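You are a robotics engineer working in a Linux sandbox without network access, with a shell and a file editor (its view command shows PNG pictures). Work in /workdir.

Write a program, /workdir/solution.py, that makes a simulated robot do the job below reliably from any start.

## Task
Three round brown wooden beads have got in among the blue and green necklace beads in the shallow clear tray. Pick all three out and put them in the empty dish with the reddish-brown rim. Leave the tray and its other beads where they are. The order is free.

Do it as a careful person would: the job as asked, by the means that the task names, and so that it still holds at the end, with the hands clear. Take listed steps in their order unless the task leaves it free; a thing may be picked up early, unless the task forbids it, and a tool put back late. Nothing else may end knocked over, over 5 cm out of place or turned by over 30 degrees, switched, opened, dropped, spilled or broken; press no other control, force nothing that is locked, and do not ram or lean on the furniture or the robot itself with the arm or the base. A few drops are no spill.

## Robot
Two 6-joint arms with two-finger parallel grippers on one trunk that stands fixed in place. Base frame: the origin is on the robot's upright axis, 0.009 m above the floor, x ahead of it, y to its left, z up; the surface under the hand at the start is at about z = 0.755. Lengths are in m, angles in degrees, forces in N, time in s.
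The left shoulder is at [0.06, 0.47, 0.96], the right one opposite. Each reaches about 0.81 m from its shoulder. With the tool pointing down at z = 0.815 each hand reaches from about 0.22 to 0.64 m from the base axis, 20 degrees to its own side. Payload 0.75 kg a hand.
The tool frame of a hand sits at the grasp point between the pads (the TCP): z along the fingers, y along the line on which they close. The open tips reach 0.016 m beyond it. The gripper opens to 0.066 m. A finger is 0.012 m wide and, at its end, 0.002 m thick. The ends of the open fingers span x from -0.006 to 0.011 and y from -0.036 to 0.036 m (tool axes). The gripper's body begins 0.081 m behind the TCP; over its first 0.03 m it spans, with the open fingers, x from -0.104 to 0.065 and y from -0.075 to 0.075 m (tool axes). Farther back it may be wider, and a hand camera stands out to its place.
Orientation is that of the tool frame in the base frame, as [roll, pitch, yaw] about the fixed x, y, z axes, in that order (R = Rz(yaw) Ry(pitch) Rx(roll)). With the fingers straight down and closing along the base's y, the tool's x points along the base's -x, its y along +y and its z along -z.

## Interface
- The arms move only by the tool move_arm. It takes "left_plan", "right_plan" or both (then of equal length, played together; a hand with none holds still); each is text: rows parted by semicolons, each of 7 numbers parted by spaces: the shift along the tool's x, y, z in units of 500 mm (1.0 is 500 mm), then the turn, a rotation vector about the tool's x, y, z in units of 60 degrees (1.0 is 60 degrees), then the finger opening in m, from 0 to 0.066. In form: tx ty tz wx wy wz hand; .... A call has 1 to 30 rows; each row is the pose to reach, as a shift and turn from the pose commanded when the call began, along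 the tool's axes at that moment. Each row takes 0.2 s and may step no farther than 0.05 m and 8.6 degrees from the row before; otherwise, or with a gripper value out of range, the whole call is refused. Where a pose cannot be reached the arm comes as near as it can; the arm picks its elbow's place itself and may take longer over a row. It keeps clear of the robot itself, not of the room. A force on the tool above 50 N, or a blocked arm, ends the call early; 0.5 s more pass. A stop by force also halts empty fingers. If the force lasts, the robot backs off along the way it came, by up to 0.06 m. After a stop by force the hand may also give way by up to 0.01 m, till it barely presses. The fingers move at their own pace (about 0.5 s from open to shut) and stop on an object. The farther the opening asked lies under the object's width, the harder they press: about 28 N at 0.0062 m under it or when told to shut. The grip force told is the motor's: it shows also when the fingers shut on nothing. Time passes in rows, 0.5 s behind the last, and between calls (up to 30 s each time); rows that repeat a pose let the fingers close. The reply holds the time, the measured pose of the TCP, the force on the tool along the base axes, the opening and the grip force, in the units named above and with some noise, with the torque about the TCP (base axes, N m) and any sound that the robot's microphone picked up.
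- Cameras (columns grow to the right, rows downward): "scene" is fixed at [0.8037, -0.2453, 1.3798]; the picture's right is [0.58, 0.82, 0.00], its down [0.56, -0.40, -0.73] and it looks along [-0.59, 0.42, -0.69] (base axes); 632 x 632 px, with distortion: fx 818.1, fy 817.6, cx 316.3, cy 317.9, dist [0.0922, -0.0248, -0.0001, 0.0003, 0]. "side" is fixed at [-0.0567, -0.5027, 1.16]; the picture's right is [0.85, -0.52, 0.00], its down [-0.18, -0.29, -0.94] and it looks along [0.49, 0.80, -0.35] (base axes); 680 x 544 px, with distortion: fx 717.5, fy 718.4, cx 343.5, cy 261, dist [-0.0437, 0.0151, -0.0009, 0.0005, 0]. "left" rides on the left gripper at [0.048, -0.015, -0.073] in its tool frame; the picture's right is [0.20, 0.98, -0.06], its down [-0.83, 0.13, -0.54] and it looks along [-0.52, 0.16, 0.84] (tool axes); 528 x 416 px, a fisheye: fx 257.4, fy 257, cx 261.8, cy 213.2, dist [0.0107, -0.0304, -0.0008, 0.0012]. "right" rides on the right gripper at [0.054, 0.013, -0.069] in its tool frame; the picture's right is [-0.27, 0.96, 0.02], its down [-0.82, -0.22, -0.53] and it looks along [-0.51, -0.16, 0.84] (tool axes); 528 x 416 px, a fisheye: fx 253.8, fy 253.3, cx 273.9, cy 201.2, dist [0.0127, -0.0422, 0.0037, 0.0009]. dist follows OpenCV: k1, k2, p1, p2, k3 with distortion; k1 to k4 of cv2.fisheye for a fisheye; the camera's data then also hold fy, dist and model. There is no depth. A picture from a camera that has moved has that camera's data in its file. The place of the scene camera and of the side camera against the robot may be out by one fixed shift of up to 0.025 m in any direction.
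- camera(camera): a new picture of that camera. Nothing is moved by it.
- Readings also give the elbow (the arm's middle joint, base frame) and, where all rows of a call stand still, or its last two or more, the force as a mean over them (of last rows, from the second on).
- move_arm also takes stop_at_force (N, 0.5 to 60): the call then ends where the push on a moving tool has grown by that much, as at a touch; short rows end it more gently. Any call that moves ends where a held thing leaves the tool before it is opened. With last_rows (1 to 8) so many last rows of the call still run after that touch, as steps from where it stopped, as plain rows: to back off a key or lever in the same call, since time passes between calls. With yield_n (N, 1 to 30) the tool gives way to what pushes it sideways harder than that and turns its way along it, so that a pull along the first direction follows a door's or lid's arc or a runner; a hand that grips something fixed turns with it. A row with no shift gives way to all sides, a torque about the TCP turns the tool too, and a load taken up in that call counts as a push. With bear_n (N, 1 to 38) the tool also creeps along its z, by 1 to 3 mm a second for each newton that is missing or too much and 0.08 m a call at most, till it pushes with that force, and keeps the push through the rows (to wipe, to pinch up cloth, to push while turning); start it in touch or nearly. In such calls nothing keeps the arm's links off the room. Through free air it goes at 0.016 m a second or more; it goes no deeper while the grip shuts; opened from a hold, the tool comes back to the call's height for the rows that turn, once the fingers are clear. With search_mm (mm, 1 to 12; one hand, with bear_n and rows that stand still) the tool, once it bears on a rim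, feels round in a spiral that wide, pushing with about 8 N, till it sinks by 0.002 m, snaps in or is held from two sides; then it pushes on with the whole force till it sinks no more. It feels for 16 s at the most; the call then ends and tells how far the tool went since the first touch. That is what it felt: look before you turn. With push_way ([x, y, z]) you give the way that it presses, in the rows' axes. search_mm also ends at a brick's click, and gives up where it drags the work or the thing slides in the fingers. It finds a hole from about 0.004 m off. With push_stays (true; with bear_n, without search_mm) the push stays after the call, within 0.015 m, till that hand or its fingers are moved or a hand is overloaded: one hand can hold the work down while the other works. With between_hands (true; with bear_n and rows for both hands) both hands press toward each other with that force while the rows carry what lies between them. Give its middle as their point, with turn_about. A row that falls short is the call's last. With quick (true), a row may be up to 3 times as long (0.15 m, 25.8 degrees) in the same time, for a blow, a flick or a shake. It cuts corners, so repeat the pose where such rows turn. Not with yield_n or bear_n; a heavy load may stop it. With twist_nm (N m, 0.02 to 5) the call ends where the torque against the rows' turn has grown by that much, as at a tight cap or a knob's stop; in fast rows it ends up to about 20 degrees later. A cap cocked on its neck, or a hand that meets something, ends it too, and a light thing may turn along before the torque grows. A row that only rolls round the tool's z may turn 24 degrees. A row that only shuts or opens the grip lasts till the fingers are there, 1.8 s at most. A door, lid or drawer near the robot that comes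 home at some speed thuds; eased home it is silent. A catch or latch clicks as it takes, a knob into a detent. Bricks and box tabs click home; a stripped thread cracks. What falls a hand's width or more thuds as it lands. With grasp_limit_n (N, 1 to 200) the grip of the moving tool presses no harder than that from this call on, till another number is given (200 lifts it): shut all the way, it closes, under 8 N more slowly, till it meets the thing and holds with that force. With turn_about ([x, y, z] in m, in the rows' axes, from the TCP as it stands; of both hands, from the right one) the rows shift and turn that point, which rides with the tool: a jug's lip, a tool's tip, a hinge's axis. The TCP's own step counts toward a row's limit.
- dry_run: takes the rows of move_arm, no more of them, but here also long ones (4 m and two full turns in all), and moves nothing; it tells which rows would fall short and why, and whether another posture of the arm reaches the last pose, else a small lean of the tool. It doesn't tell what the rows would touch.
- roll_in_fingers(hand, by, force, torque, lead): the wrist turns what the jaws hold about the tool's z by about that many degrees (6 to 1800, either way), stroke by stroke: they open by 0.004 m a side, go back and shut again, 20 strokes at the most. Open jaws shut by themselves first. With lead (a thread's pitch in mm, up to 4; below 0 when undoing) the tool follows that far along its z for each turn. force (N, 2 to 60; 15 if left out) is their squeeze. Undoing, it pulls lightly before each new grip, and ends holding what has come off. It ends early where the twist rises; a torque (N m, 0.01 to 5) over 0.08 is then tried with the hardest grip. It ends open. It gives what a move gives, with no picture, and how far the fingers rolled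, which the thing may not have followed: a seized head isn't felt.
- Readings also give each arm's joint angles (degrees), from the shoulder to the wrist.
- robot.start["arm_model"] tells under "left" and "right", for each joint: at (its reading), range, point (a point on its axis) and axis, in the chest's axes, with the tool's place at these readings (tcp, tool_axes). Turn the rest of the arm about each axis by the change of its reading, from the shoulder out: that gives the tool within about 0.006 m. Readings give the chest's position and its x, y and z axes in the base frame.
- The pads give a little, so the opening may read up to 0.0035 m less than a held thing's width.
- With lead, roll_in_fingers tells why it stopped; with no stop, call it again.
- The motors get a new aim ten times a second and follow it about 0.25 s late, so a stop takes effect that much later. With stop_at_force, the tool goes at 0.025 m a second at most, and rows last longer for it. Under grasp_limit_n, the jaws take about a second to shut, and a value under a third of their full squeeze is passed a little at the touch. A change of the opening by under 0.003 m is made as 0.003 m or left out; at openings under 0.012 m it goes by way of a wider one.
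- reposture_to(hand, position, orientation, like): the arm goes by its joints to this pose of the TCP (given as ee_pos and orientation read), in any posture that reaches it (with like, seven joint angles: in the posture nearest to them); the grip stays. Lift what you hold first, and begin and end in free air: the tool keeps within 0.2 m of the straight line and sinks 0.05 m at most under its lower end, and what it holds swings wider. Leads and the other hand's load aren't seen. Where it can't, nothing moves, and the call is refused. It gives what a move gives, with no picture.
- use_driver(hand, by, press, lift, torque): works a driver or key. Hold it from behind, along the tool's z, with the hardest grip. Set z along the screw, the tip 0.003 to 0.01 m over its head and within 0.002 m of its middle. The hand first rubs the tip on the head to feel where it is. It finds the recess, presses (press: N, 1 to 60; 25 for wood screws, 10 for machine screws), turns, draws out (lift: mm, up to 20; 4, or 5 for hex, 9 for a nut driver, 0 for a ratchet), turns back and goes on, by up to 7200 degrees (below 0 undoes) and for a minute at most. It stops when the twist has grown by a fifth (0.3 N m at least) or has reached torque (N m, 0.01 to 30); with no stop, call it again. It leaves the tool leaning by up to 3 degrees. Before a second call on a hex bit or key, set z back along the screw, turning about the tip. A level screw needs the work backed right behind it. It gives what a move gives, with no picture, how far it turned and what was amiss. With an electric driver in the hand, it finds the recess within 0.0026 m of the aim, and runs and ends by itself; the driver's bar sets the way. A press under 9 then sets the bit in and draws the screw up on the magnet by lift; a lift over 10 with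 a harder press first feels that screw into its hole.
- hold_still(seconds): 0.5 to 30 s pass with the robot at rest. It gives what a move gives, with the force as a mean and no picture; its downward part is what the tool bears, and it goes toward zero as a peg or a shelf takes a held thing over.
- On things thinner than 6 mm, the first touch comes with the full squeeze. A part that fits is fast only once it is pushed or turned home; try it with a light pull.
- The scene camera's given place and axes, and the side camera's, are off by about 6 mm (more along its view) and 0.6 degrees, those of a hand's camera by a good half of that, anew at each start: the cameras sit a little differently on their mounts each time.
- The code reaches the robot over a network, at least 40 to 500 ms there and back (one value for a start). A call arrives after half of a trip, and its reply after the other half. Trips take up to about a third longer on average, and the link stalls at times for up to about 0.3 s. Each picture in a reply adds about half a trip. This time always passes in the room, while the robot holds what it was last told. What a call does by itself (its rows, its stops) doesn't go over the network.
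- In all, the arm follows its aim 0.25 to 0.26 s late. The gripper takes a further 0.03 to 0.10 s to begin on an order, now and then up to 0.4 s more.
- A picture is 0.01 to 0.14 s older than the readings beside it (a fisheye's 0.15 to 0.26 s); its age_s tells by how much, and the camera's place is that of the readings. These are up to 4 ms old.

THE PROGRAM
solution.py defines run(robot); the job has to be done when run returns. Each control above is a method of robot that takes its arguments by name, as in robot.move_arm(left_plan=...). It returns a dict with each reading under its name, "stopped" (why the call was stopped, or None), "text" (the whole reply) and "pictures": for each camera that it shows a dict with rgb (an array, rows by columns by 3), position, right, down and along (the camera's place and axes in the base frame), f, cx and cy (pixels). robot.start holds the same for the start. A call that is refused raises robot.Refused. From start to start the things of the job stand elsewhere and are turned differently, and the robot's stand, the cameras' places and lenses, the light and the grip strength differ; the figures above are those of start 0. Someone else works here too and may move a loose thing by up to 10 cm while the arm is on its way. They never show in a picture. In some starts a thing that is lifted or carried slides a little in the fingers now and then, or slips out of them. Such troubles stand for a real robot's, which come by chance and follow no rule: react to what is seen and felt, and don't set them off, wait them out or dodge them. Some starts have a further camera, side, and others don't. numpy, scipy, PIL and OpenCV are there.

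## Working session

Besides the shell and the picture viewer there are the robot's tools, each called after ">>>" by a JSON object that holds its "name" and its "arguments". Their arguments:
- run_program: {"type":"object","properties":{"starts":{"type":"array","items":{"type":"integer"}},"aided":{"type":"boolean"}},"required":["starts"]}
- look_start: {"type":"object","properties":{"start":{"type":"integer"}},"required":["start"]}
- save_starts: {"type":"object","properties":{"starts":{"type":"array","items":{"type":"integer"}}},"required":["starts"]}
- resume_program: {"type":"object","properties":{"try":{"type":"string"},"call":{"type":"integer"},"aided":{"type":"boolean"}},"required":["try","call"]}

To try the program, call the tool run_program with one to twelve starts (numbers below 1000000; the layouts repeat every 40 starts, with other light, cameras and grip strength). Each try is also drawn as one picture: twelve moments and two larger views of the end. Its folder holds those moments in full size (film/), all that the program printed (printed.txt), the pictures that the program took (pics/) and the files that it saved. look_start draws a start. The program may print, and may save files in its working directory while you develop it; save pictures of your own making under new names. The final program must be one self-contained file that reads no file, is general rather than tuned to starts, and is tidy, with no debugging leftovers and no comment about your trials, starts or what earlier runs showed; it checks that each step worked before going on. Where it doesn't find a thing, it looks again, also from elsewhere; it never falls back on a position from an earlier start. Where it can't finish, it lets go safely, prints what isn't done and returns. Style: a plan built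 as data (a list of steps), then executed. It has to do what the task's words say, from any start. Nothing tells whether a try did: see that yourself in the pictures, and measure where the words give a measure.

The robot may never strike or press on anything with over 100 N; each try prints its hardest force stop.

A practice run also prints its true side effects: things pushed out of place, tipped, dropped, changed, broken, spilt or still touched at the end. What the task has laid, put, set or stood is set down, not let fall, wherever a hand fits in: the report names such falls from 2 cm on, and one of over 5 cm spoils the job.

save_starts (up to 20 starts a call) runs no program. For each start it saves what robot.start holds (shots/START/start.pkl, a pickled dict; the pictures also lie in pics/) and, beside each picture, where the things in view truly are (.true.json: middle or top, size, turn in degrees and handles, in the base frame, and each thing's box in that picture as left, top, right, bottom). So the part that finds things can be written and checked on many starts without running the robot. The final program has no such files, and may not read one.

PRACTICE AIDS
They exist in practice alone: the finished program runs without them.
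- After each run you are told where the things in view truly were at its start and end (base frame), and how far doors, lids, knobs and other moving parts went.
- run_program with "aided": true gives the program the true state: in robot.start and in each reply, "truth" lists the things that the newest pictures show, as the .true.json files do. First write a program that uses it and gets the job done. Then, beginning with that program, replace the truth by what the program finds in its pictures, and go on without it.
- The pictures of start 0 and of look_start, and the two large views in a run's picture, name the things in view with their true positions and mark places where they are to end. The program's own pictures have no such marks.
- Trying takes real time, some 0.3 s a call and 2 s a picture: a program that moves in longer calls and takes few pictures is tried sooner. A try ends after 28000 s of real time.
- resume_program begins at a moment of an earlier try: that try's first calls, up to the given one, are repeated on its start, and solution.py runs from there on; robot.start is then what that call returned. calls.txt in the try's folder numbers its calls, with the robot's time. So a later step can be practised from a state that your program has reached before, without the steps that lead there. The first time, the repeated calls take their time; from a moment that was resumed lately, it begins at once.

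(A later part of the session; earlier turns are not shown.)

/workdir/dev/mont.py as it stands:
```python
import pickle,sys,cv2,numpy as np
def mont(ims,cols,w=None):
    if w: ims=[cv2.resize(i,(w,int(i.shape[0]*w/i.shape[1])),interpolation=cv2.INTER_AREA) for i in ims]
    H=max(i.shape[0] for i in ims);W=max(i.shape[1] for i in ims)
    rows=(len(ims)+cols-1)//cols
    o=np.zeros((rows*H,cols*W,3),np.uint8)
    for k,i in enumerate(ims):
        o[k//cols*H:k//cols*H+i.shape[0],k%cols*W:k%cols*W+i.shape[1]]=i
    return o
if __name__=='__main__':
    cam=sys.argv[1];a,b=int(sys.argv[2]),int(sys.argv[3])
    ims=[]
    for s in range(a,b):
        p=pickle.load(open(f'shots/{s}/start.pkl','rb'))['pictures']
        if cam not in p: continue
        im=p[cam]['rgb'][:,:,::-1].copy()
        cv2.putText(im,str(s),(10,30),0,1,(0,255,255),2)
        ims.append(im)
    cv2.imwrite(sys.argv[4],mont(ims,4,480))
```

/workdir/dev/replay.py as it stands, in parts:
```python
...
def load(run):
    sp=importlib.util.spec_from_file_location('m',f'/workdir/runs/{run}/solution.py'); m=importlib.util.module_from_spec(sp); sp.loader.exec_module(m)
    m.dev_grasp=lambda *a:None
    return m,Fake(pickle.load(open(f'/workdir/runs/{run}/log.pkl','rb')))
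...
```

>>> {"name": "run_program", "arguments": {"starts": [540004,541214,542418,543619,544820,546022,547223,548425,549627,550828,552029,553230]}}

```text
start 540004: the program ran to its end; ended at 493 s after 234 calls; force stops 0; side effects: none; picture: runs/031_start540004/film.png
truly, at the start (base frame, m): wooden bead middle [0.667, 0.123, 0.796], turned 11.0 degrees; sorting dish top [0.458, -0.067, 0.789], turned 42.0 degrees; wooden bead middle [0.651, 0.081, 0.796], turned 130.0 degrees; wooden bead middle [0.632, 0.097, 0.796], turned 130.0 degrees; bead tray middle [0.656, 0.099, 0.793], turned 147.0 degrees; sorting dish middle [0.458, -0.067, 0.798], turned 42.0 degrees; large pearl bead middle [0.564, 0.26, 0.795], turned 0.0 degrees; large pearl bead middle [0.572, 0.269, 0.795], turned 74.0 degrees; large pearl bead middle [0.568, 0.282, 0.795], turned -37.0 degrees; pearl dish middle [0.578, 0.272, 0.798], turned -111.0 degrees; large pearl bead middle [0.588, 0.255, 0.795], turned 148.0 degrees; large pearl bead middle [0.585, 0.267, 0.795], turned -175.0 degrees; large pearl bead middle [0.581, 0.28, 0.795], turned -138.0 degrees; large pearl bead middle [0.576, 0.292, 0.795], turned 0.0 degrees; large pearl bead middle [0.598, 0.265, 0.795], turned -74.0 degrees; large pearl bead middle [0.593, 0.277, 0.795], turned -37.0 degrees
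truly, at the end (base frame, m): wooden bead middle [0.453, -0.07, 0.798], turned 48.0 degrees; sorting dish top [0.463, -0.073, 0.789], turned 41.0 degrees; wooden bead middle [0.494, -0.069, 0.799], turned -176.0 degrees; wooden bead middle [0.462, -0.101, 0.798], turned 117.0 degrees; bead tray middle [0.677, 0.082, 0.793], turned 147.0 degrees; large pearl bead middle [0.568, 0.282, 0.795], turned -37.0 degrees; large pearl bead middle [0.576, 0.292, 0.795], turned 0.0 degrees; arm of the pliers middle [0.638, -0.487, 0.79], turned to 0.0 degrees (shut 0.0, open 30.0)
truly, parts that move: tare key of the scale slides from 0 (shut) to 2 (open) mm: -0 at the start, -0 to -0 on the way, -0 at the end; arm of the pliers turns from 0 (shut) to 30 (open) degrees: 0 at the start, 0 to 0 on the way, 0 at the end
close in: the bead is no longer where it was
close in: the fingers do not settle on the bead
Done: all three wooden beads lie in the dish.

start 541214: the program ran to its end; ended at 331 s after 166 calls; force stops 0; side effects: none; picture: runs/031_start541214/film.png
truly, at the start (base frame, m): wooden bead middle [0.501, 0.095, 0.768], turned -164.0 degrees; sorting dish top [0.326, -0.183, 0.762], turned 88.0 degrees; wooden bead middle [0.487, 0.052, 0.768], turned 133.0 degrees; wooden bead middle [0.467, 0.067, 0.768], turned 133.0 degrees; bead tray middle [0.491, 0.07, 0.766], turned 150.0 degrees; speckled bead middle [0.466, 0.112, 0.765], turned 80.0 degrees; crystal bead middle [0.465, 0.095, 0.763], turned 146.0 degrees; crystal bead middle [0.467, 0.136, 0.762], turned -145.0 degrees; pearl bead middle [0.475, 0.118, 0.764], turned 139.0 degrees; speckled bead middle [0.479, 0.109, 0.765], turned 50.0 degrees; small crystal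 bead middle [0.481, 0.08, 0.762], turned 154.0 degrees; small crystal bead middle [0.485, 0.093, 0.762], turned 139.0 degrees; small crystal bead middle [0.489, 0.082, 0.762], turned 139.0 degrees; small crystal bead middle [0.495, 0.073, 0.762], turned 135.0 degrees; small crystal bead middle [0.496, 0.066, 0.762], turned 180.0 degrees; small crystal bead middle [0.499, 0.044, 0.762], turned 150.0 degrees
truly, at the end (base frame, m): wooden bead middle [0.329, -0.175, 0.771], turned -131.0 degrees; sorting dish top [0.329, -0.18, 0.762], turned 88.0 degrees; wooden bead middle [0.316, -0.197, 0.77], turned 156.0 degrees; wooden bead middle [0.338, -0.205, 0.771], turned 164.0 degrees; bead tray middle [0.491, 0.07, 0.766], turned 150.0 degrees; tare key of the scale middle [0.426, 0.46, 0.778], slid to -0.0 (shut 0.0, open 0.002); power key of the scale middle [0.441, 0.535, 0.778], slid to -0.0 (shut 0.0, open 0.002); tweezers middle [0.434, -0.441, 0.763], turned -51.0 degrees; leaf of the tweezers middle [0.434, -0.433, 0.763], turned to -0.0 degrees (shut 0.0, open 5.0); bead scale middle [0.483, 0.487, 0.77], turned -102.0 degrees; arm of the pliers middle [0.474, -0.55, 0.762], turned to 0.0 degrees (shut 0.0, open 30.0); pearl bead middle [0.457, -0.364, 0.764], turned -110.0 degrees; faceted bead middle [0.419, -0.321, 0.764], turned -36.0 degrees; pearl bead middle [0.429, -0.327, 0.764], turned 11.0 degrees; oval bead middle [0.431, -0.317, 0.766], turned -73.0 degrees; chain-nose pliers middle [0.49, -0.578, 0.762], turned -3.0 degrees
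truly, parts that move: leaf of the tweezers turns from 0 (shut) to 5 (open) degrees: -0 at the start, -0 to -0 on the way, -0 at the end; arm of the pliers turns from 0 (shut) to 30 (open) degrees: 0 at the start, 0 to 0 on the way, 0 at the end; tare key of the scale slides from 0 (shut) to 2 (open) mm: -0 at the start, -0 to -0 on the way, -0 at the end; power key of the scale slides from 0 (shut) to 2 (open) mm: -0 at the start, -0 to -0 on the way, -0 at the end
Done: all three wooden beads lie in the dish.

start 542418: the program ran to its end; ended at 284 s after 174 calls; force stops 0; side effects: none; picture: runs/031_start542418/film.png
truly, at the start (base frame, m): wooden bead middle [0.446, 0.046, 0.735], turned 63.0 degrees; sorting dish top [0.279, -0.179, 0.729], turned -13.0 degrees; wooden bead middle [0.428, 0.09, 0.735], turned -141.0 degrees; wooden bead middle [0.473, 0.074, 0.735], turned -159.0 degrees; bead tray middle [0.452, 0.069, 0.732], turned -23.0 degrees; small crystal bead middle [0.442, 0.09, 0.729], turned -23.0 degrees; faceted bead middle [0.413, 0.059, 0.731], turned -1.0 degrees; sorting dish middle [0.279, -0.179, 0.737], turned -13.0 degrees; large pearl bead middle [0.494, 0.222, 0.735], turned 19.0 degrees; small crystal bead middle [0.447, 0.071, 0.729], turned 7.0 degrees; large pearl bead middle [0.491, 0.241, 0.735], turned -18.0 degrees; large pearl bead middle [0.499, 0.232, 0.735], turned 93.0 degrees; small crystal bead middle [0.455, 0.058, 0.729], turned -34.0 degrees; small crystal bead middle [0.462, 0.061, 0.729], turned -19.0 degrees; pearl dish middle [0.502, 0.235, 0.737], turned -92.0 degrees; large pearl bead middle [0.495, 0.251, 0.735], turned 19.0 degrees
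truly, at the end (base frame, m): wooden bead middle [0.283, -0.154, 0.737], turned -176.0 degrees; sorting dish top [0.287, -0.17, 0.729], turned -12.0 degrees; wooden bead middle [0.297, -0.182, 0.738], turned -150.0 degrees; wooden bead middle [0.267, -0.188, 0.738], turned -160.0 degrees; bead tray middle [0.453, 0.074, 0.732], turned -24.0 degrees; lid middle [0.546, 0.586, 0.89], turned -38.0 degrees; chain-nose pliers middle [0.391, -0.464, 0.729], turned -47.0 degrees; power key of the scale middle [0.4, 0.415, 0.743], slid to -0.0 (shut 0.0, open 0.001); tweezers middle [0.349, -0.383, 0.73], turned -26.0 degrees; arm of the pliers middle [0.398, -0.439, 0.729], turned to 0.0 degrees (shut 0.0, open 30.0); leaf of the tweezers middle [0.345, -0.376, 0.73], turned to -0.0 degrees (shut 0.0, open 5.0); tare key of the scale middle [0.399, 0.347, 0.743], slid to -0.0 (shut 0.0, open 0.001); bead scale middle [0.443, 0.381, 0.736], turned -90.0 degrees; bottle of distilled water middle [0.546, 0.586, 0.81], turned -38.0 degrees; faceted bead middle [0.389, -0.272, 0.731], turned 21.0 degrees; polishing cloth middle [0.4, -0.663, 0.727], its own corners [[0.321, -0.584, 0.731], [0.317, -0.745, 0.726], [0.483, -0.746, 0.728], [0.482, -0.579, 0.726]], 96% lying open
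truly, parts that move: arm of the pliers turns from 0 (shut) to 30 (open) degrees: 0 at the start, 0 to 0 on the way, 0 at the end; leaf of the tweezers turns from 0 (shut) to 5 (open) degrees: -0 at the start, -0 to -0 on the way, -0 at the end; tare key of the scale slides from 0 (shut) to 1 (open) mm: -0 at the start, -0 to -0 on the way, -0 at the end; power key of the scale slides from 0 (shut) to 1 (open) mm: -0 at the start, -0 to -0 on the way, -0 at the end
Done: all three wooden beads lie in the dish.

start 543619: the program ran to its end; ended at 276 s after 171 calls; force stops 0; side effects: none; picture: runs/031_start543619/film.png
truly, at the start (base frame, m): wooden bead middle [0.504, -0.049, 0.749], turned 34.0 degrees; sorting dish top [0.266, -0.188, 0.743], turned 176.0 degrees; wooden bead middle [0.465, -0.028, 0.749], turned 34.0 degrees; wooden bead middle [0.483, -0.011, 0.749], turned 54.0 degrees; bead tray middle [0.482, -0.035, 0.747], turned 50.0 degrees; sorting dish middle [0.266, -0.188, 0.752], turned 176.0 degrees; flower pendant middle [0.489, -0.234, 0.744], turned -95.0 degrees; oval bead middle [0.498, -0.212, 0.745], turned -9.0 degrees; small crystal bead middle [0.476, -0.141, 0.742], turned 26.0 degrees; small crystal bead middle [0.48, -0.146, 0.742], turned -127.0 degrees; pearl bead middle [0.486, -0.152, 0.743], turned 21.0 degrees; crystal bead middle [0.402, -0.346, 0.744], turned -62.0 degrees; faceted bead middle [0.502, -0.201, 0.745], turned -23.0 degrees; crystal bead middle [0.491, -0.16, 0.743], turned 49.0 degrees; beading line middle [0.472, -0.127, 0.741]; faceted bead middle [0.505, -0.191, 0.745], turned -18.0 degrees
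truly, at the end (base frame, m): wooden bead middle [0.291, -0.174, 0.752], turned 121.0 degrees; sorting dish top [0.273, -0.189, 0.743], turned 175.0 degrees; wooden bead middle [0.243, -0.187, 0.752], turned 70.0 degrees; wooden bead middle [0.286, -0.205, 0.752], turned 118.0 degrees; bead tray middle [0.482, -0.035, 0.747], turned 50.0 degrees; power key of the scale middle [0.407, 0.372, 0.759], slid to -0.0 (shut 0.0, open 0.002); arm of the pliers middle [0.353, -0.584, 0.743], turned to 0.0 degrees (shut 0.0, open 30.0); oval bead middle [0.398, -0.38, 0.747], turned -62.0 degrees; lid middle [0.603, 0.583, 0.921], turned -91.0 degrees; bead box middle [0.416, -0.387, 0.753], turned -99.0 degrees; pearl bead middle [0.432, -0.421, 0.745], turned -99.0 degrees; speckled bead middle [0.411, -0.378, 0.746], turned 12.0 degrees; speckled bead middle [0.398, -0.358, 0.746], turned 49.0 degrees; pearl bead middle [0.406, -0.363, 0.745], turned 123.0 degrees; crystal bead middle [0.436, -0.406, 0.745], turned -99.0 degrees; chain-nose pliers middle [0.371, -0.61, 0.744], turned 3.0 degrees
truly, parts that move: power key of the scale slides from 0 (shut) to 2 (open) mm: -0 at the start, -0 to -0 on the way, -0 at the end; tare key of the scale slides from 0 (shut) to 2 (open) mm: -0 at the start, -0 to -0 on the way, -0 at the end; arm of the pliers turns from 0 (shut) to 30 (open) degrees: 0 at the start, 0 to 0 on the way, 0 at the end
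Done: all three wooden beads lie in the dish.

start 544820: the program ran to its end; ended at 291 s after 168 calls; force stops 0; side effects: none; picture: runs/031_start544820/film.png
truly, at the start (base frame, m): wooden bead middle [0.505, 0.061, 0.738], turned 94.0 degrees; sorting dish top [0.284, -0.095, 0.732], turned 9.0 degrees; wooden bead middle [0.473, 0.04, 0.738], turned 94.0 degrees; wooden bead middle [0.461, 0.061, 0.738], turned -39.0 degrees; bead tray middle [0.485, 0.05, 0.735], turned 111.0 degrees; pearl bead middle [0.438, -0.23, 0.733], turned -113.0 degrees; faceted bead middle [0.455, -0.204, 0.734], turned -12.0 degrees; oval bead middle [0.446, -0.234, 0.736], turned -49.0 degrees; faceted bead middle [0.439, -0.241, 0.734], turned -12.0 degrees; speckled bead middle [0.457, -0.23, 0.734], turned 25.0 degrees; bead box middle [0.463, -0.237, 0.742], turned -86.0 degrees; crystal bead middle [0.455, -0.239, 0.733], turned 25.0 degrees; pearl bead middle [0.465, -0.231, 0.733], turned 62.0 degrees; faceted bead middle [0.485, -0.235, 0.734], turned -86.0 degrees; crystal bead middle [0.484, -0.249, 0.733], turned -86.0 degrees; small crystal bead middle [0.469, -0.264, 0.732], turned -86.0 degrees
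truly, at the end (base frame, m): wooden bead middle [0.262, -0.09, 0.741], turned 20.0 degrees; sorting dish top [0.287, -0.1, 0.732], turned 9.0 degrees; wooden bead middle [0.298, -0.098, 0.741], turned 15.0 degrees; wooden bead middle [0.298, -0.123, 0.741], turned -128.0 degrees; bead tray middle [0.485, 0.05, 0.735], turned 111.0 degrees; chain-nose pliers middle [0.531, -0.501, 0.732], turned -34.0 degrees; leaf of the tweezers middle [0.515, -0.388, 0.733], turned to -0.0 degrees (shut 0.0, open 5.0); tweezers middle [0.522, -0.39, 0.733], turned 26.0 degrees; arm of the pliers middle [0.533, -0.472, 0.732], turned to 0.0 degrees (shut 0.0, open 30.0); large pearl bead middle [0.423, 0.26, 0.737], turned -8.0 degrees; large pearl bead middle [0.414, 0.252, 0.737], turned -45.0 degrees; large pearl bead middle [0.433, 0.256, 0.737], turned -82.0 degrees; large pearl bead middle [0.425, 0.249, 0.737], turned -146.0 degrees; large pearl bead middle [0.417, 0.241, 0.737], turned 66.0 degrees; large pearl bead middle [0.408, 0.234, 0.737], turned -8.0 degrees; faceted bead middle [0.439, -0.241, 0.734], turned -12.0 degrees
truly, parts that move: leaf of the tweezers turns from 0 (shut) to 5 (open) degrees: -0 at the start, -0 to -0 on the way, -0 at the end; arm of the pliers turns from 0 (shut) to 30 (open) degrees: 0 at the start, 0 to 0 on the way, 0 at the end
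Done: all three wooden beads lie in the dish.

start 546022: the program ran to its end; ended at 290 s after 161 calls; force stops 0; side effects: none; picture: runs/031_start546022/film.png
truly, at the start (base frame, m): wooden bead middle [0.417, 0.478, 0.745], turned 150.0 degrees; sorting dish top [0.328, 0.161, 0.739], turned 116.0 degrees; wooden bead middle [0.411, 0.438, 0.745], turned -144.0 degrees; wooden bead middle [0.378, 0.445, 0.745], turned 156.0 degrees; bead tray middle [0.412, 0.454, 0.742], turned 160.0 degrees; speckled bead middle [0.383, 0.488, 0.741], turned 91.0 degrees; crystal bead middle [0.38, 0.51, 0.739], turned -134.0 degrees; crystal bead middle [0.385, 0.473, 0.74], turned 156.0 degrees; speckled bead middle [0.395, 0.487, 0.741], turned 60.0 degrees; large pearl bead middle [0.245, 0.488, 0.745], turned -134.0 degrees; large pearl bead middle [0.238, 0.499, 0.745], turned 4.0 degrees; large pearl bead middle [0.233, 0.488, 0.745], turned -97.0 degrees; large pearl bead middle [0.235, 0.467, 0.745], turned 78.0 degrees; large pearl bead middle [0.23, 0.508, 0.745], turned -171.0 degrees; large pearl bead middle [0.228, 0.477, 0.745], turned 152.0 degrees; large pearl bead middle [0.226, 0.497, 0.745], turned 41.0 degrees
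truly, at the end (base frame, m): wooden bead middle [0.347, 0.141, 0.748], turned 30.0 degrees; sorting dish top [0.332, 0.157, 0.739], turned 116.0 degrees; wooden bead middle [0.311, 0.176, 0.748], turned -120.0 degrees; wooden bead middle [0.339, 0.163, 0.748], turned 44.0 degrees; bead tray middle [0.41, 0.454, 0.742], turned 160.0 degrees; large pearl bead middle [0.245, 0.488, 0.745], turned -134.0 degrees; large pearl bead middle [0.235, 0.467, 0.745], turned 78.0 degrees; large pearl bead middle [0.238, 0.499, 0.745], turned 4.0 degrees; large pearl bead middle [0.233, 0.488, 0.745], turned -97.0 degrees; large pearl bead middle [0.228, 0.477, 0.745], turned 152.0 degrees; large pearl bead middle [0.226, 0.497, 0.745], turned 41.0 degrees; large pearl bead middle [0.23, 0.508, 0.745], turned -171.0 degrees; large pearl bead middle [0.221, 0.486, 0.745], turned -60.0 degrees; pearl dish middle [0.228, 0.482, 0.747], turned -33.0 degrees; large pearl bead middle [0.217, 0.476, 0.745], turned 41.0 degrees; large pearl bead middle [0.219, 0.507, 0.745], turned 115.0 degrees
Done: all three wooden beads lie in the dish.

start 547223: the program ran to its end; ended at 287 s after 157 calls; force stops 0; side effects: none; picture: runs/031_start547223/film.png
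truly, at the start (base frame, m): wooden bead middle [0.414, 0.462, 0.752], turned 130.0 degrees; sorting dish top [0.326, 0.174, 0.746], turned 138.0 degrees; wooden bead middle [0.414, 0.421, 0.752], turned -34.0 degrees; wooden bead middle [0.393, 0.428, 0.752], turned 152.0 degrees; bead tray middle [0.412, 0.437, 0.749], turned 169.0 degrees; speckled bead middle [0.379, 0.466, 0.748], turned 100.0 degrees; crystal bead middle [0.383, 0.451, 0.747], turned 165.0 degrees; speckled bead middle [0.391, 0.467, 0.748], turned 69.0 degrees; pearl bead middle [0.385, 0.473, 0.747], turned 161.0 degrees; small crystal bead middle [0.401, 0.443, 0.745], turned 174.0 degrees; small crystal bead middle [0.401, 0.455, 0.745], turned 159.0 degrees; crystal bead middle [0.372, 0.487, 0.746], turned -125.0 degrees; small crystal bead middle [0.408, 0.447, 0.745], turned 159.0 degrees; small crystal bead middle [0.418, 0.436, 0.745], turned -161.0 degrees; small crystal bead middle [0.427, 0.418, 0.745], turned 169.0 degrees; faceted bead middle [0.45, 0.456, 0.748], turned -169.0 degrees
truly, at the end (base frame, m): wooden bead middle [0.309, 0.189, 0.755], turned 9.0 degrees; sorting dish top [0.328, 0.172, 0.746], turned 138.0 degrees; wooden bead middle [0.344, 0.156, 0.754], turned -14.0 degrees; wooden bead middle [0.338, 0.176, 0.754], turned 119.0 degrees; bead tray middle [0.412, 0.437, 0.749], turned 169.0 degrees; speckled bead middle [0.379, 0.466, 0.748], turned 99.0 degrees; crystal bead middle [0.372, 0.487, 0.746], turned -125.0 degrees; crystal bead middle [0.383, 0.451, 0.747], turned 165.0 degrees; pearl bead middle [0.385, 0.473, 0.747], turned 161.0 degrees; speckled bead middle [0.391, 0.467, 0.748], turned 70.0 degrees; small crystal bead middle [0.401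, 0.455, 0.745], turned 158.0 degrees; small crystal bead middle [0.401, 0.443, 0.745], turned 173.0 degrees; small crystal bead middle [0.408, 0.447, 0.745], turned 158.0 degrees; small crystal bead middle [0.418, 0.436, 0.745], turned -161.0 degrees; large pearl bead middle [0.182, 0.538, 0.751], turned -158.0 degrees; small crystal bead middle [0.427, 0.418, 0.745], turned 169.0 degrees
Done: all three wooden beads lie in the dish.

start 548425: the program ran to its end; ended at 278 s after 166 calls; force stops 0; side effects: none; picture: runs/031_start548425/film.png
truly, at the start (base frame, m): wooden bead middle [0.541, -0.006, 0.706], turned -21.0 degrees; sorting dish top [0.296, -0.018, 0.7], turned 70.0 degrees; wooden bead middle [0.507, -0.026, 0.706], turned 92.0 degrees; wooden bead middle [0.503, -0.005, 0.706], turned 92.0 degrees; bead tray middle [0.52, -0.017, 0.704], turned 109.0 degrees; sorting dish middle [0.296, -0.018, 0.709], turned 70.0 degrees; small crystal bead middle [0.458, -0.084, 0.699], turned -146.0 degrees; small crystal bead middle [0.461, -0.088, 0.699], turned -121.0 degrees; flower pendant middle [0.471, -0.165, 0.701], turned -94.0 degrees; oval bead middle [0.479, -0.145, 0.702], turned -8.0 degrees; pearl bead middle [0.468, -0.092, 0.7], turned 19.0 degrees; crystal bead middle [0.472, -0.099, 0.701], turned 50.0 degrees; faceted bead middle [0.483, -0.135, 0.702], turned -22.0 degrees; beading line middle [0.458, -0.067, 0.699]; pearl bead middle [0.478, -0.103, 0.7], turned 71.0 degrees; faceted bead middle [0.485, -0.126, 0.702], turned -17.0 degrees
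truly, at the end (base frame, m): wooden bead middle [0.28, -0.032, 0.709], turned 6.0 degrees; sorting dish top [0.298, -0.012, 0.7], turned 69.0 degrees; wooden bead middle [0.284, -0.012, 0.709], turned 109.0 degrees; wooden bead middle [0.302, 0.005, 0.709], turned 130.0 degrees; bead tray middle [0.52, -0.017, 0.704], turned 109.0 degrees; power key of the scale middle [0.391, 0.391, 0.715], slid to -0.0 (shut 0.0, open 0.001); bead scale middle [0.446, 0.388, 0.707], turned -55.0 degrees; tare key of the scale middle [0.429, 0.335, 0.715], slid to -0.0 (shut 0.0, open 0.001); chain-nose pliers middle [0.453, -0.538, 0.701], turned -35.0 degrees; arm of the pliers middle [0.455, -0.508, 0.701], turned to 0.0 degrees (shut 0.0, open 30.0); tweezers middle [0.48, -0.458, 0.701], turned -27.0 degrees; leaf of the tweezers middle [0.477, -0.45, 0.701], turned to -0.0 degrees (shut 0.0, open 5.0); faceted bead middle [0.427, -0.299, 0.702], turned 11.0 degrees; oval bead middle [0.432, -0.289, 0.704], turned -26.0 degrees; bottle of distilled water middle [0.559, 0.625, 0.783], turned -69.0 degrees; bead box middle [0.448, -0.285, 0.71], turned -63.0 degrees
truly, parts that move: power key of the scale slides from 0 (shut) to 1 (open) mm: -0 at the start, -0 to -0 on the way, -0 at the end; tare key of the scale slides from 0 (shut) to 1 (open) mm: -0 at the start, -0 to -0 on the way, -0 at the end; arm of the pliers turns from 0 (shut) to 30 (open) degrees: 0 at the start, 0 to 0 on the way, 0 at the end; leaf of the tweezers turns from 0 (shut) to 5 (open) degrees: -0 at the start, -0 to -0 on the way, -0 at the end
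Done: all three wooden beads lie in the dish.

start 549627: the program ran to its end; ended at 320 s after 171 calls; force stops 0; side effects: none; picture: runs/031_start549627/film.png
truly, at the start (base frame, m): wooden bead middle [0.588, -0.434, 0.779], turned 166.0 degrees; sorting dish top [0.424, -0.426, 0.773], turned -50.0 degrees; wooden bead middle [0.598, -0.473, 0.779], turned 166.0 degrees; wooden bead middle [0.576, -0.472, 0.779], turned 166.0 degrees; bead tray middle [0.593, -0.458, 0.776], turned -177.0 degrees; sorting dish middle [0.424, -0.426, 0.782], turned -50.0 degrees; crystal bead middle [0.542, -0.419, 0.773], turned -111.0 degrees; speckled bead middle [0.554, -0.438, 0.775], turned 113.0 degrees; pearl bead middle [0.557, -0.43, 0.774], turned 174.0 degrees; crystal bead middle [0.561, -0.451, 0.774], turned 179.0 degrees; speckled bead middle [0.565, -0.434, 0.775], turned 84.0 degrees; small crystal bead middle [0.564, -0.458, 0.773], turned -147.0 degrees; beading line middle [0.559, -0.517, 0.771]; small crystal bead middle [0.577, -0.443, 0.773], turned 172.0 degrees; small crystal bead middle [0.58, -0.455, 0.773], turned -173.0 degrees; small crystal bead middle [0.562, -0.531, 0.772], turned 33.0 degrees
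truly, at the end (base frame, m): wooden bead middle [0.425, -0.442, 0.782], turned -100.0 degrees; sorting dish top [0.424, -0.425, 0.773], turned -50.0 degrees; wooden bead middle [0.442, -0.426, 0.782], turned -136.0 degrees; wooden bead middle [0.413, -0.409, 0.782], turned 147.0 degrees; bead tray middle [0.593, -0.458, 0.776], turned -177.0 degrees; sorting dish middle [0.424, -0.425, 0.782], turned -50.0 degrees; crystal bead middle [0.542, -0.419, 0.773], turned -111.0 degrees; speckled bead middle [0.554, -0.438, 0.775], turned 111.0 degrees; pearl bead middle [0.557, -0.43, 0.774], turned 176.0 degrees; crystal bead middle [0.561, -0.451, 0.775], turned 179.0 degrees; beading line middle [0.559, -0.517, 0.771]; small crystal bead middle [0.564, -0.458, 0.773], turned -147.0 degrees; speckled bead middle [0.565, -0.434, 0.775], turned 84.0 degrees; small crystal bead middle [0.562, -0.531, 0.772], turned 33.0 degrees; small crystal bead middle [0.565, -0.535, 0.772], turned 57.0 degrees; small crystal bead middle [0.577, -0.443, 0.773], turned 173.0 degrees
Done: all three wooden beads lie in the dish.

start 550828: the program ran to its end; ended at 283 s after 174 calls; force stops 0; side effects: none; picture: runs/031_start550828/film.png
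truly, at the start (base frame, m): wooden bead middle [0.48, -0.093, 0.8], turned -115.0 degrees; sorting dish top [0.562, 0.1, 0.794], turned -96.0 degrees; wooden bead middle [0.444, -0.112, 0.8], turned 52.0 degrees; wooden bead middle [0.435, -0.091, 0.8], turned 56.0 degrees; bead tray middle [0.455, -0.1, 0.797], turned 119.0 degrees; small crystal bead middle [0.45, -0.124, 0.793], turned 119.0 degrees; small crystal bead middle [0.442, -0.074, 0.793], turned 149.0 degrees; small crystal bead middle [0.458, -0.105, 0.793], turned 149.0 degrees; small crystal bead middle [0.452, -0.087, 0.793], turned 123.0 degrees; crystal bead middle [0.447, -0.068, 0.795], turned 115.0 degrees; small crystal bead middle [0.461, -0.099, 0.793], turned 104.0 degrees; small crystal bead middle [0.46, -0.09, 0.793], turned 109.0 degrees; speckled bead middle [0.456, -0.055, 0.795], turned 50.0 degrees; small crystal bead middle [0.462, -0.079, 0.793], turned 108.0 degrees; speckled bead middle [0.464, -0.064, 0.795], turned 20.0 degrees; pearl bead middle [0.465, -0.055, 0.795], turned 111.0 degrees
truly, at the end (base frame, m): wooden bead middle [0.552, 0.115, 0.802], turned 177.0 degrees; sorting dish top [0.563, 0.099, 0.794], turned -96.0 degrees; wooden bead middle [0.576, 0.1, 0.803], turned 166.0 degrees; wooden bead middle [0.556, 0.076, 0.803], turned 108.0 degrees; bead tray middle [0.46, -0.106, 0.797], turned 119.0 degrees; power key of the scale middle [0.488, 0.427, 0.808], slid to -0.0 (shut 0.0, open 0.001); tare key of the scale middle [0.504, 0.359, 0.808], slid to -0.0 (shut 0.0, open 0.001); bead scale middle [0.54, 0.403, 0.8], turned -77.0 degrees; bottle of distilled water middle [0.55, 0.677, 0.889], turned -91.0 degrees; leaf of the tweezers middle [0.544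, -0.435, 0.794], turned to -0.0 degrees (shut 0.0, open 5.0); tweezers middle [0.553, -0.434, 0.794], turned 43.0 degrees; large pearl bead middle [0.525, 0.278, 0.799], turned 29.0 degrees; large pearl bead middle [0.536, 0.282, 0.799], turned -45.0 degrees; large pearl bead middle [0.523, 0.266, 0.799], turned -8.0 degrees; large pearl bead middle [0.534, 0.27, 0.799], turned -109.0 degrees; large pearl bead middle [0.547, 0.286, 0.799], turned 66.0 degrees
truly, parts that move: power key of the scale slides from 0 (shut) to 1 (open) mm: -0 at the start, -0 to -0 on the way, -0 at the end; tare key of the scale slides from 0 (shut) to 1 (open) mm: -0 at the start, -0 to -0 on the way, -0 at the end; leaf of the tweezers turns from 0 (shut) to 5 (open) degrees: -0 at the start, -0 to -0 on the way, -0 at the end
Done: all three wooden beads lie in the dish.

start 552029: the program ran to its end; ended at 293 s after 180 calls; force stops 0; side effects: none; picture: runs/031_start552029/film.png
truly, at the start (base frame, m): wooden bead middle [0.575, 0.084, 0.878], turned -4.0 degrees; sorting dish top [0.484, -0.022, 0.871], turned -140.0 degrees; wooden bead middle [0.557, 0.125, 0.878], turned -45.0 degrees; wooden bead middle [0.581, 0.128, 0.879], turned -4.0 degrees; bead tray middle [0.566, 0.11, 0.875], turned 12.0 degrees; sorting dish middle [0.484, -0.022, 0.881], turned -140.0 degrees; small crystal bead middle [0.542, 0.123, 0.871], turned 13.0 degrees; faceted bead middle [0.536, 0.074, 0.873], turned 35.0 degrees; small crystal bead middle [0.559, 0.108, 0.871], turned 42.0 degrees; small crystal bead middle [0.564, 0.104, 0.871], turned -2.0 degrees; small crystal bead middle [0.58, 0.109, 0.871], turned 17.0 degrees; small crystal bead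 middle [0.586, 0.096, 0.871], turned 2.0 degrees; small crystal bead middle [0.597, 0.115, 0.872], turned 43.0 degrees; crystal bead middle [0.602, 0.108, 0.873], turned 8.0 degrees; speckled bead middle [0.601, 0.089, 0.874], turned -88.0 degrees; speckled bead middle [0.612, 0.095, 0.874], turned -61.0 degrees
truly, at the end (base frame, m): wooden bead middle [0.483, -0.05, 0.882], turned 19.0 degrees; sorting dish top [0.485, -0.023, 0.871], turned -140.0 degrees; wooden bead middle [0.468, -0.01, 0.882], turned -50.0 degrees; wooden bead middle [0.507, -0.021, 0.882], turned -78.0 degrees; bead tray middle [0.566, 0.11, 0.875], turned 12.0 degrees; tare key of the scale middle [0.551, 0.541, 0.887], slid to -0.0 (shut 0.0, open 0.002); power key of the scale middle [0.548, 0.617, 0.887], slid to -0.0 (shut 0.0, open 0.002); large pearl bead middle [0.569, 0.4, 0.878], turned 81.0 degrees; large pearl bead middle [0.573, 0.412, 0.878], turned 7.0 degrees; large pearl bead middle [0.577, 0.424, 0.878], turned 118.0 degrees; large pearl bead middle [0.577, 0.39, 0.878], turned 44.0 degrees; large pearl bead middle [0.581, 0.403, 0.878], turned -57.0 degrees; large pearl bead middle [0.585, 0.415, 0.878], turned 44.0 degrees; large pearl bead middle [0.59, 0.427, 0.878], turned -168.0 degrees; pearl dish middle [0.589, 0.398, 0.881], turned -30.0 degrees; large pearl bead middle [0.59, 0.393, 0.878], turned 155.0 degrees
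truly, parts that move: tare key of the scale slides from 0 (shut) to 2 (open) mm: -0 at the start, -0 to -0 on the way, -0 at the end; power key of the scale slides from 0 (shut) to 2 (open) mm: -0 at the start, -0 to -0 on the way, -0 at the end
Done: all three wooden beads lie in the dish.

start 553230: the program ran to its end; ended at 375 s after 178 calls; force stops 0; side effects: none; picture: runs/031_start553230/film.png
truly, at the start (base frame, m): wooden bead middle [0.619, 0.087, 0.862], turned -55.0 degrees; sorting dish top [0.471, 0.036, 0.856], turned 138.0 degrees; wooden bead middle [0.639, 0.126, 0.862], turned 50.0 degrees; wooden bead middle [0.667, 0.113, 0.862], turned -45.0 degrees; bead tray middle [0.633, 0.109, 0.859], turned -38.0 degrees; large pearl bead middle [0.545, 0.268, 0.862], turned 10.0 degrees; large pearl bead middle [0.546, 0.289, 0.862], turned -27.0 degrees; large pearl bead middle [0.552, 0.278, 0.862], turned 84.0 degrees; sorting dish middle [0.471, 0.036, 0.866], turned 138.0 degrees; large pearl bead middle [0.552, 0.3, 0.862], turned 10.0 degrees; pearl dish middle [0.557, 0.281, 0.866], turned -101.0 degrees; large pearl bead middle [0.558, 0.289, 0.862], turned -128.0 degrees; large pearl bead middle [0.565, 0.278, 0.862], turned -165.0 degrees; large pearl bead middle [0.565, 0.3, 0.862], turned -64.0 degrees; large pearl bead middle [0.57, 0.266, 0.862], turned 158.0 degrees; large pearl bead middle [0.571, 0.289, 0.862], turned -27.0 degrees
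truly, at the end (base frame, m): wooden bead middle [0.48, 0.04, 0.866], turned -145.0 degrees; sorting dish top [0.474, 0.03, 0.856], turned 139.0 degrees; wooden bead middle [0.488, 0.014, 0.866], turned 8.0 degrees; wooden bead middle [0.462, 0.05, 0.866], turned -149.0 degrees; bead tray middle [0.632, 0.11, 0.859], turned -38.0 degrees; tare key of the scale middle [0.573, 0.485, 0.871], slid to -0.0 (shut 0.0, open 0.002); lid middle [0.559, 0.796, 1.046], turned -63.0 degrees; power key of the scale middle [0.607, 0.552, 0.871], slid to -0.0 (shut 0.0, open 0.002); large pearl bead middle [0.552, 0.3, 0.862], turned 10.0 degrees
truly, parts that move: tare key of the scale slides from 0 (shut) to 2 (open) mm: -0 at the start, -0 to -0 on the way, -0 at the end; power key of the scale slides from 0 (shut) to 2 (open) mm: -0 at the start, -0 to -0 on the way, -0 at the end
Done: all three wooden beads lie in the dish.
```

View /workdir/runs/031_start540004/film.png

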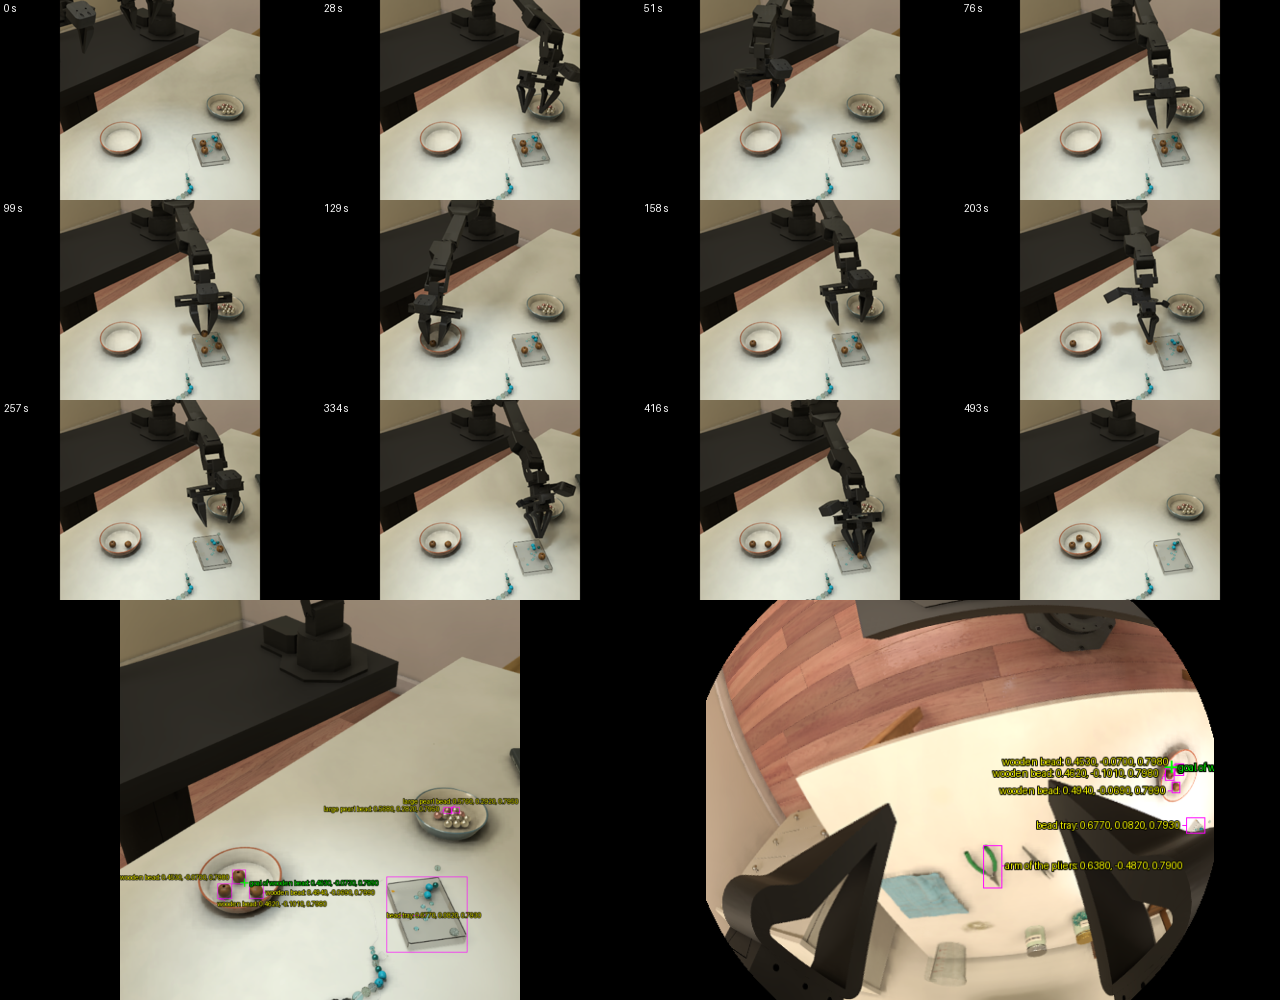

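```bash
cd /workdir/runs/031_start540004 && ls | head; ls pics | grep png | tr '\n' ' ' | cut -c1-2500; echo; cut -c1-170 calls.txt | sed -n 1,12p; cat /workdir/dev/show.py
```

```text
calls.txt
film
film.png
pics
printed.txt
solution.py
000_left.png 000_right.png 000_scene.png 000_side.png 004_left.png 007_left.png 009_left.png 012_left.png 014_left.png 017_left.png 020_left.png 022_left.png 025_left.png 029_left.png 032_left.png 035_left.png 037_left.png 040_left.png 043_left.png 045_left.png 048_left.png 050_left.png 053_left.png 055_left.png 058_left.png 060_left.png 070_left.png 084_left.png 086_left.png 089_left.png 091_left.png 094_left.png 096_left.png 099_left.png 101_left.png 103_left.png 105_left.png 108_left.png 110_left.png 112_left.png 114_left.png 117_left.png 119_left.png 121_left.png 130_left.png 141_left.png 144_left.png 146_left.png 148_left.png 151_left.png 153_left.png 157_left.png 159_left.png 161_left.png 163_left.png 165_left.png 167_left.png 170_left.png 172_left.png 174_left.png 176_left.png 181_left.png 183_left.png 185_left.png 187_left.png 191_left.png 193_left.png 195_left.png 197_left.png 199_left.png 201_left.png 204_left.png 206_left.png 208_left.png 210_left.png 212_left.png 218_left.png 220_left.png 222_left.png 225_left.png 227_left.png 229_left.png 231_left.png 233_left.png 235_left.png 237_left.png 240_left.png 242_left.png 244_left.png 246_left.png 248_left.png 256_left.png 271_left.png 273_left.png 

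1 7.2 s move_arm
2 11.7 s move_arm
3 12.1 s camera
4 14.7 s move_arm
5 15.1 s camera
6 17.2 s move_arm
7 17.7 s camera
8 22.6 s move_arm
9 23.1 s camera
10 27.3 s move_arm
11 27.8 s camera
12 30.9 s move_arm
import pickle,sys
from sol import *
from mont import mont
run=sys.argv[1]; lo,hi=int(sys.argv[2]),int(sys.argv[3]); crop=len(sys.argv)>4
L=pickle.load(open(f'/workdir/runs/{run}/log.pkl','rb')); ims=[]
for i,(k,kw,r) in enumerate(L):
    if k=='cam' and lo<=i<=hi:
        p=r['pictures'][kw['camera']]; v=View(p); im=p['rgb'][:,:,::-1].copy(); z=2 if crop else 1
        im=cv2.resize(im,None,fx=z,fy=z,interpolation=cv2.INTER_CUBIC)
        for d in find_discs(v,.35):
            a=unit(np.cross(d.ray,UP));b=np.cross(d.ray,a)
            for q in v.pixels(d.ray+np.tan(d.angle)*circle(24)@np.array([a,b])): cv2.circle(im,tuple(np.int32(np.round(((q+.5)*z-.5)*8)).tolist()),6,(0,255,0) if d.support>.55 else (0,0,255),-1,cv2.LINE_AA,3)
        if crop and kw['camera'] in('left','right'): im=im[200:600,330:730].copy()
        cv2.putText(im,str(i),(5,20),0,.6,(0,0,255),2); ims.append(im)
cv2.imwrite('/workdir/dev/a.png',mont(ims,4,None if crop else 440))
```

```bash
cd /workdir/runs/031_start540004 && ls film && python - <<'E'
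import cv2,glob,sys,numpy as np
sys.path.insert(0,'/workdir/dev')
from mont import mont
ims=[]
for f in sorted(glob.glob('film/*')):
    im=cv2.imread(f)
    if im is None: continue
    print(f,im.shape)
    h,w=im.shape[:2]
    if h!=w: continue
    c=im[int(.6*h):int(.92*h),int(.6*w):int(.92*w)]
    c=cv2.resize(c,(400,400),interpolation=cv2.INTER_CUBIC)
    cv2.putText(c,f[5:],(5,20),0,.6,(0,0,255),2); ims.append(c)
cv2.imwrite('/workdir/dev/tray_540004.png',mont(ims,4,None))
E
```

```text
00_0s.png
01_28s.png
02_51s.png
03_76s.png
04_99s.png
05_129s.png
06_158s.png
07_203s.png
08_257s.png
09_334s.png
10_416s.png
11_493s.png
film/00_0s.png (400, 640, 3)
film/01_28s.png (400, 640, 3)
film/02_51s.png (400, 640, 3)
film/03_76s.png (400, 640, 3)
film/04_99s.png (400, 640, 3)
film/05_129s.png (400, 640, 3)
film/06_158s.png (400, 640, 3)
film/07_203s.png (400, 640, 3)
film/08_257s.png (400, 640, 3)
film/09_334s.png (400, 640, 3)
film/10_416s.png (400, 640, 3)
film/11_493s.png (400, 640, 3)Traceback (most recent call last):
  File "<stdin>", line 14, in <module>
  File "/workdir/dev/mont.py", line 4, in mont
    H=max(i.shape[0] for i in ims);W=max(i.shape[1] for i in ims)
ValueError: max() iterable argument is empty
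```

View /workdir/dev/tray_540004.png

```text
The path /workdir/dev/tray_540004.png does not exist. Please provide a valid path.
```

```bash
cd /workdir/runs/031_start540004 && python - <<'E'
import cv2,glob,sys,numpy as np
sys.path.insert(0,'/workdir/dev')
from mont import mont
ims=[]
for f in sorted(glob.glob('film/*')):
    im=cv2.imread(f)[:,120:520]
    c=im[240:370,240:370]
    c=cv2.resize(c,(390,390),interpolation=cv2.INTER_CUBIC)
    cv2.putText(c,f[5:],(5,20),0,.6,(0,0,255),2); ims.append(c)
cv2.imwrite('/workdir/dev/tray_540004.png',mont(ims,4,None))
E
```

```text
(no output)
```

View /workdir/dev/tray_540004.png

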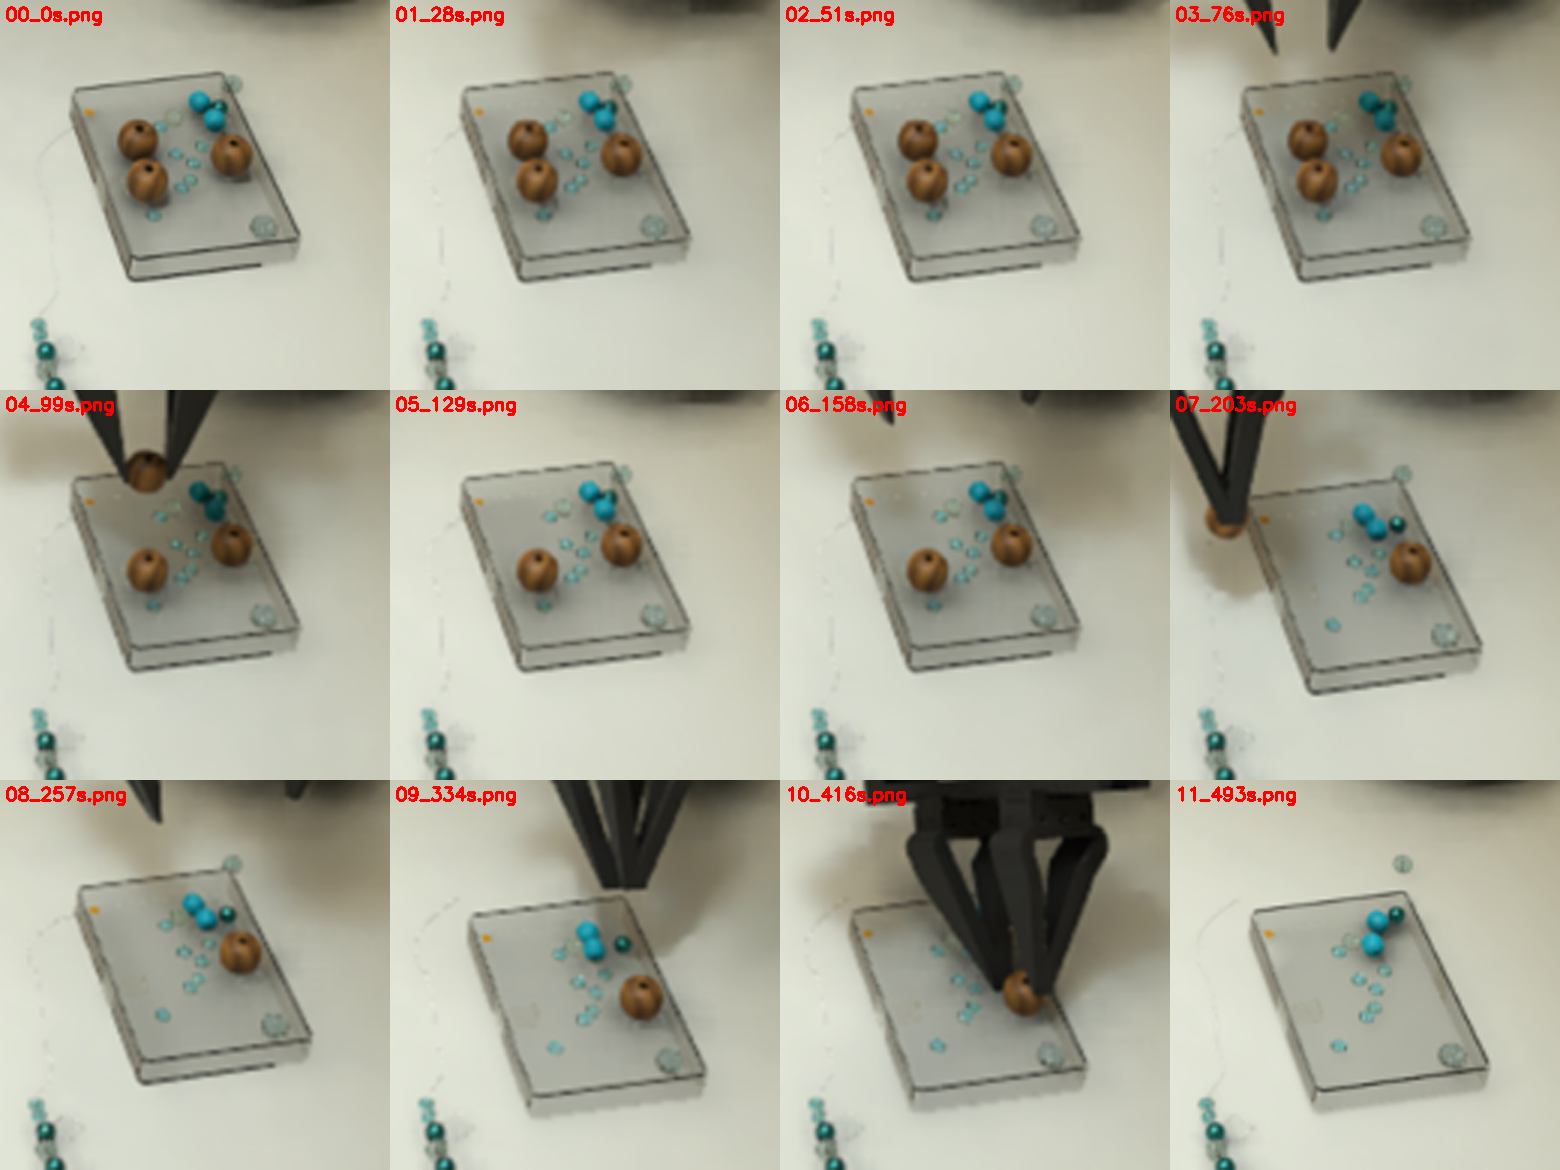

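```bash
cd /workdir/runs/031_start540004 && python - <<'E'
import cv2,glob,sys,json,numpy as np
sys.path.insert(0,'/workdir/dev')
from mont import mont
ims=[]
for n in [105,108,110,112,114,117,119,121,157,159,161,163,165,167,170,172,174,176]:
    im=cv2.imread(f'pics/{n:03d}_left.png')
    j=json.load(open(f'pics/{n:03d}_left.json'))
    print(n,np.round(np.array(j['position'])*1e3,1),np.round(j['along'],3))
    c=cv2.resize(im[60:330,130:400],(320,320),interpolation=cv2.INTER_CUBIC)
    cv2.putText(c,str(n),(5,20),0,.6,(0,0,255),2); ims.append(c)
cv2.imwrite('/workdir/dev/hand_540004.png',mont(ims,5,None))
E
```

```text
105 [639.3 134.5 886.8] [ 0.057 -0.505 -0.861]
108 [639.4 134.7 888. ] [ 0.059 -0.507 -0.86 ]
110 [643.5 133.7 884.9] [ 0.059 -0.509 -0.859]
112 [648.2 132.2 879.6] [ 0.063 -0.514 -0.855]
114 [651.6 130.8 878.9] [ 0.057 -0.519 -0.853]
117 [655.1 130.8 878.5] [ 0.052 -0.536 -0.842]
119 [655.2 131.3 878. ] [ 0.05  -0.539 -0.841]
121 [656.4 131.5 895.9] [ 0.041 -0.529 -0.848]
157 [616.1 117.9 917.5] [ 0.355  0.243 -0.903]
159 [626.6 113.3 904.5] [ 0.365  0.239 -0.9  ]
161 [631.1 107.  887.4] [ 0.354  0.253 -0.9  ]
163 [633.7 105.2 890.3] [ 0.354  0.252 -0.901]
165 [636.7 104.3 882.6] [ 0.355  0.255 -0.9  ]
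167 [641.  101.3 880.9] [ 0.357  0.249 -0.9  ]
170 [642.6  99.8 880.6] [ 0.361  0.246 -0.9  ]
172 [643.6  97.5 879.5] [ 0.379  0.242 -0.893]
174 [644.7  96.1 878.8] [ 0.399  0.23  -0.888]
176 [647.4  90.4 875.9] [ 0.473  0.211 -0.856]
```

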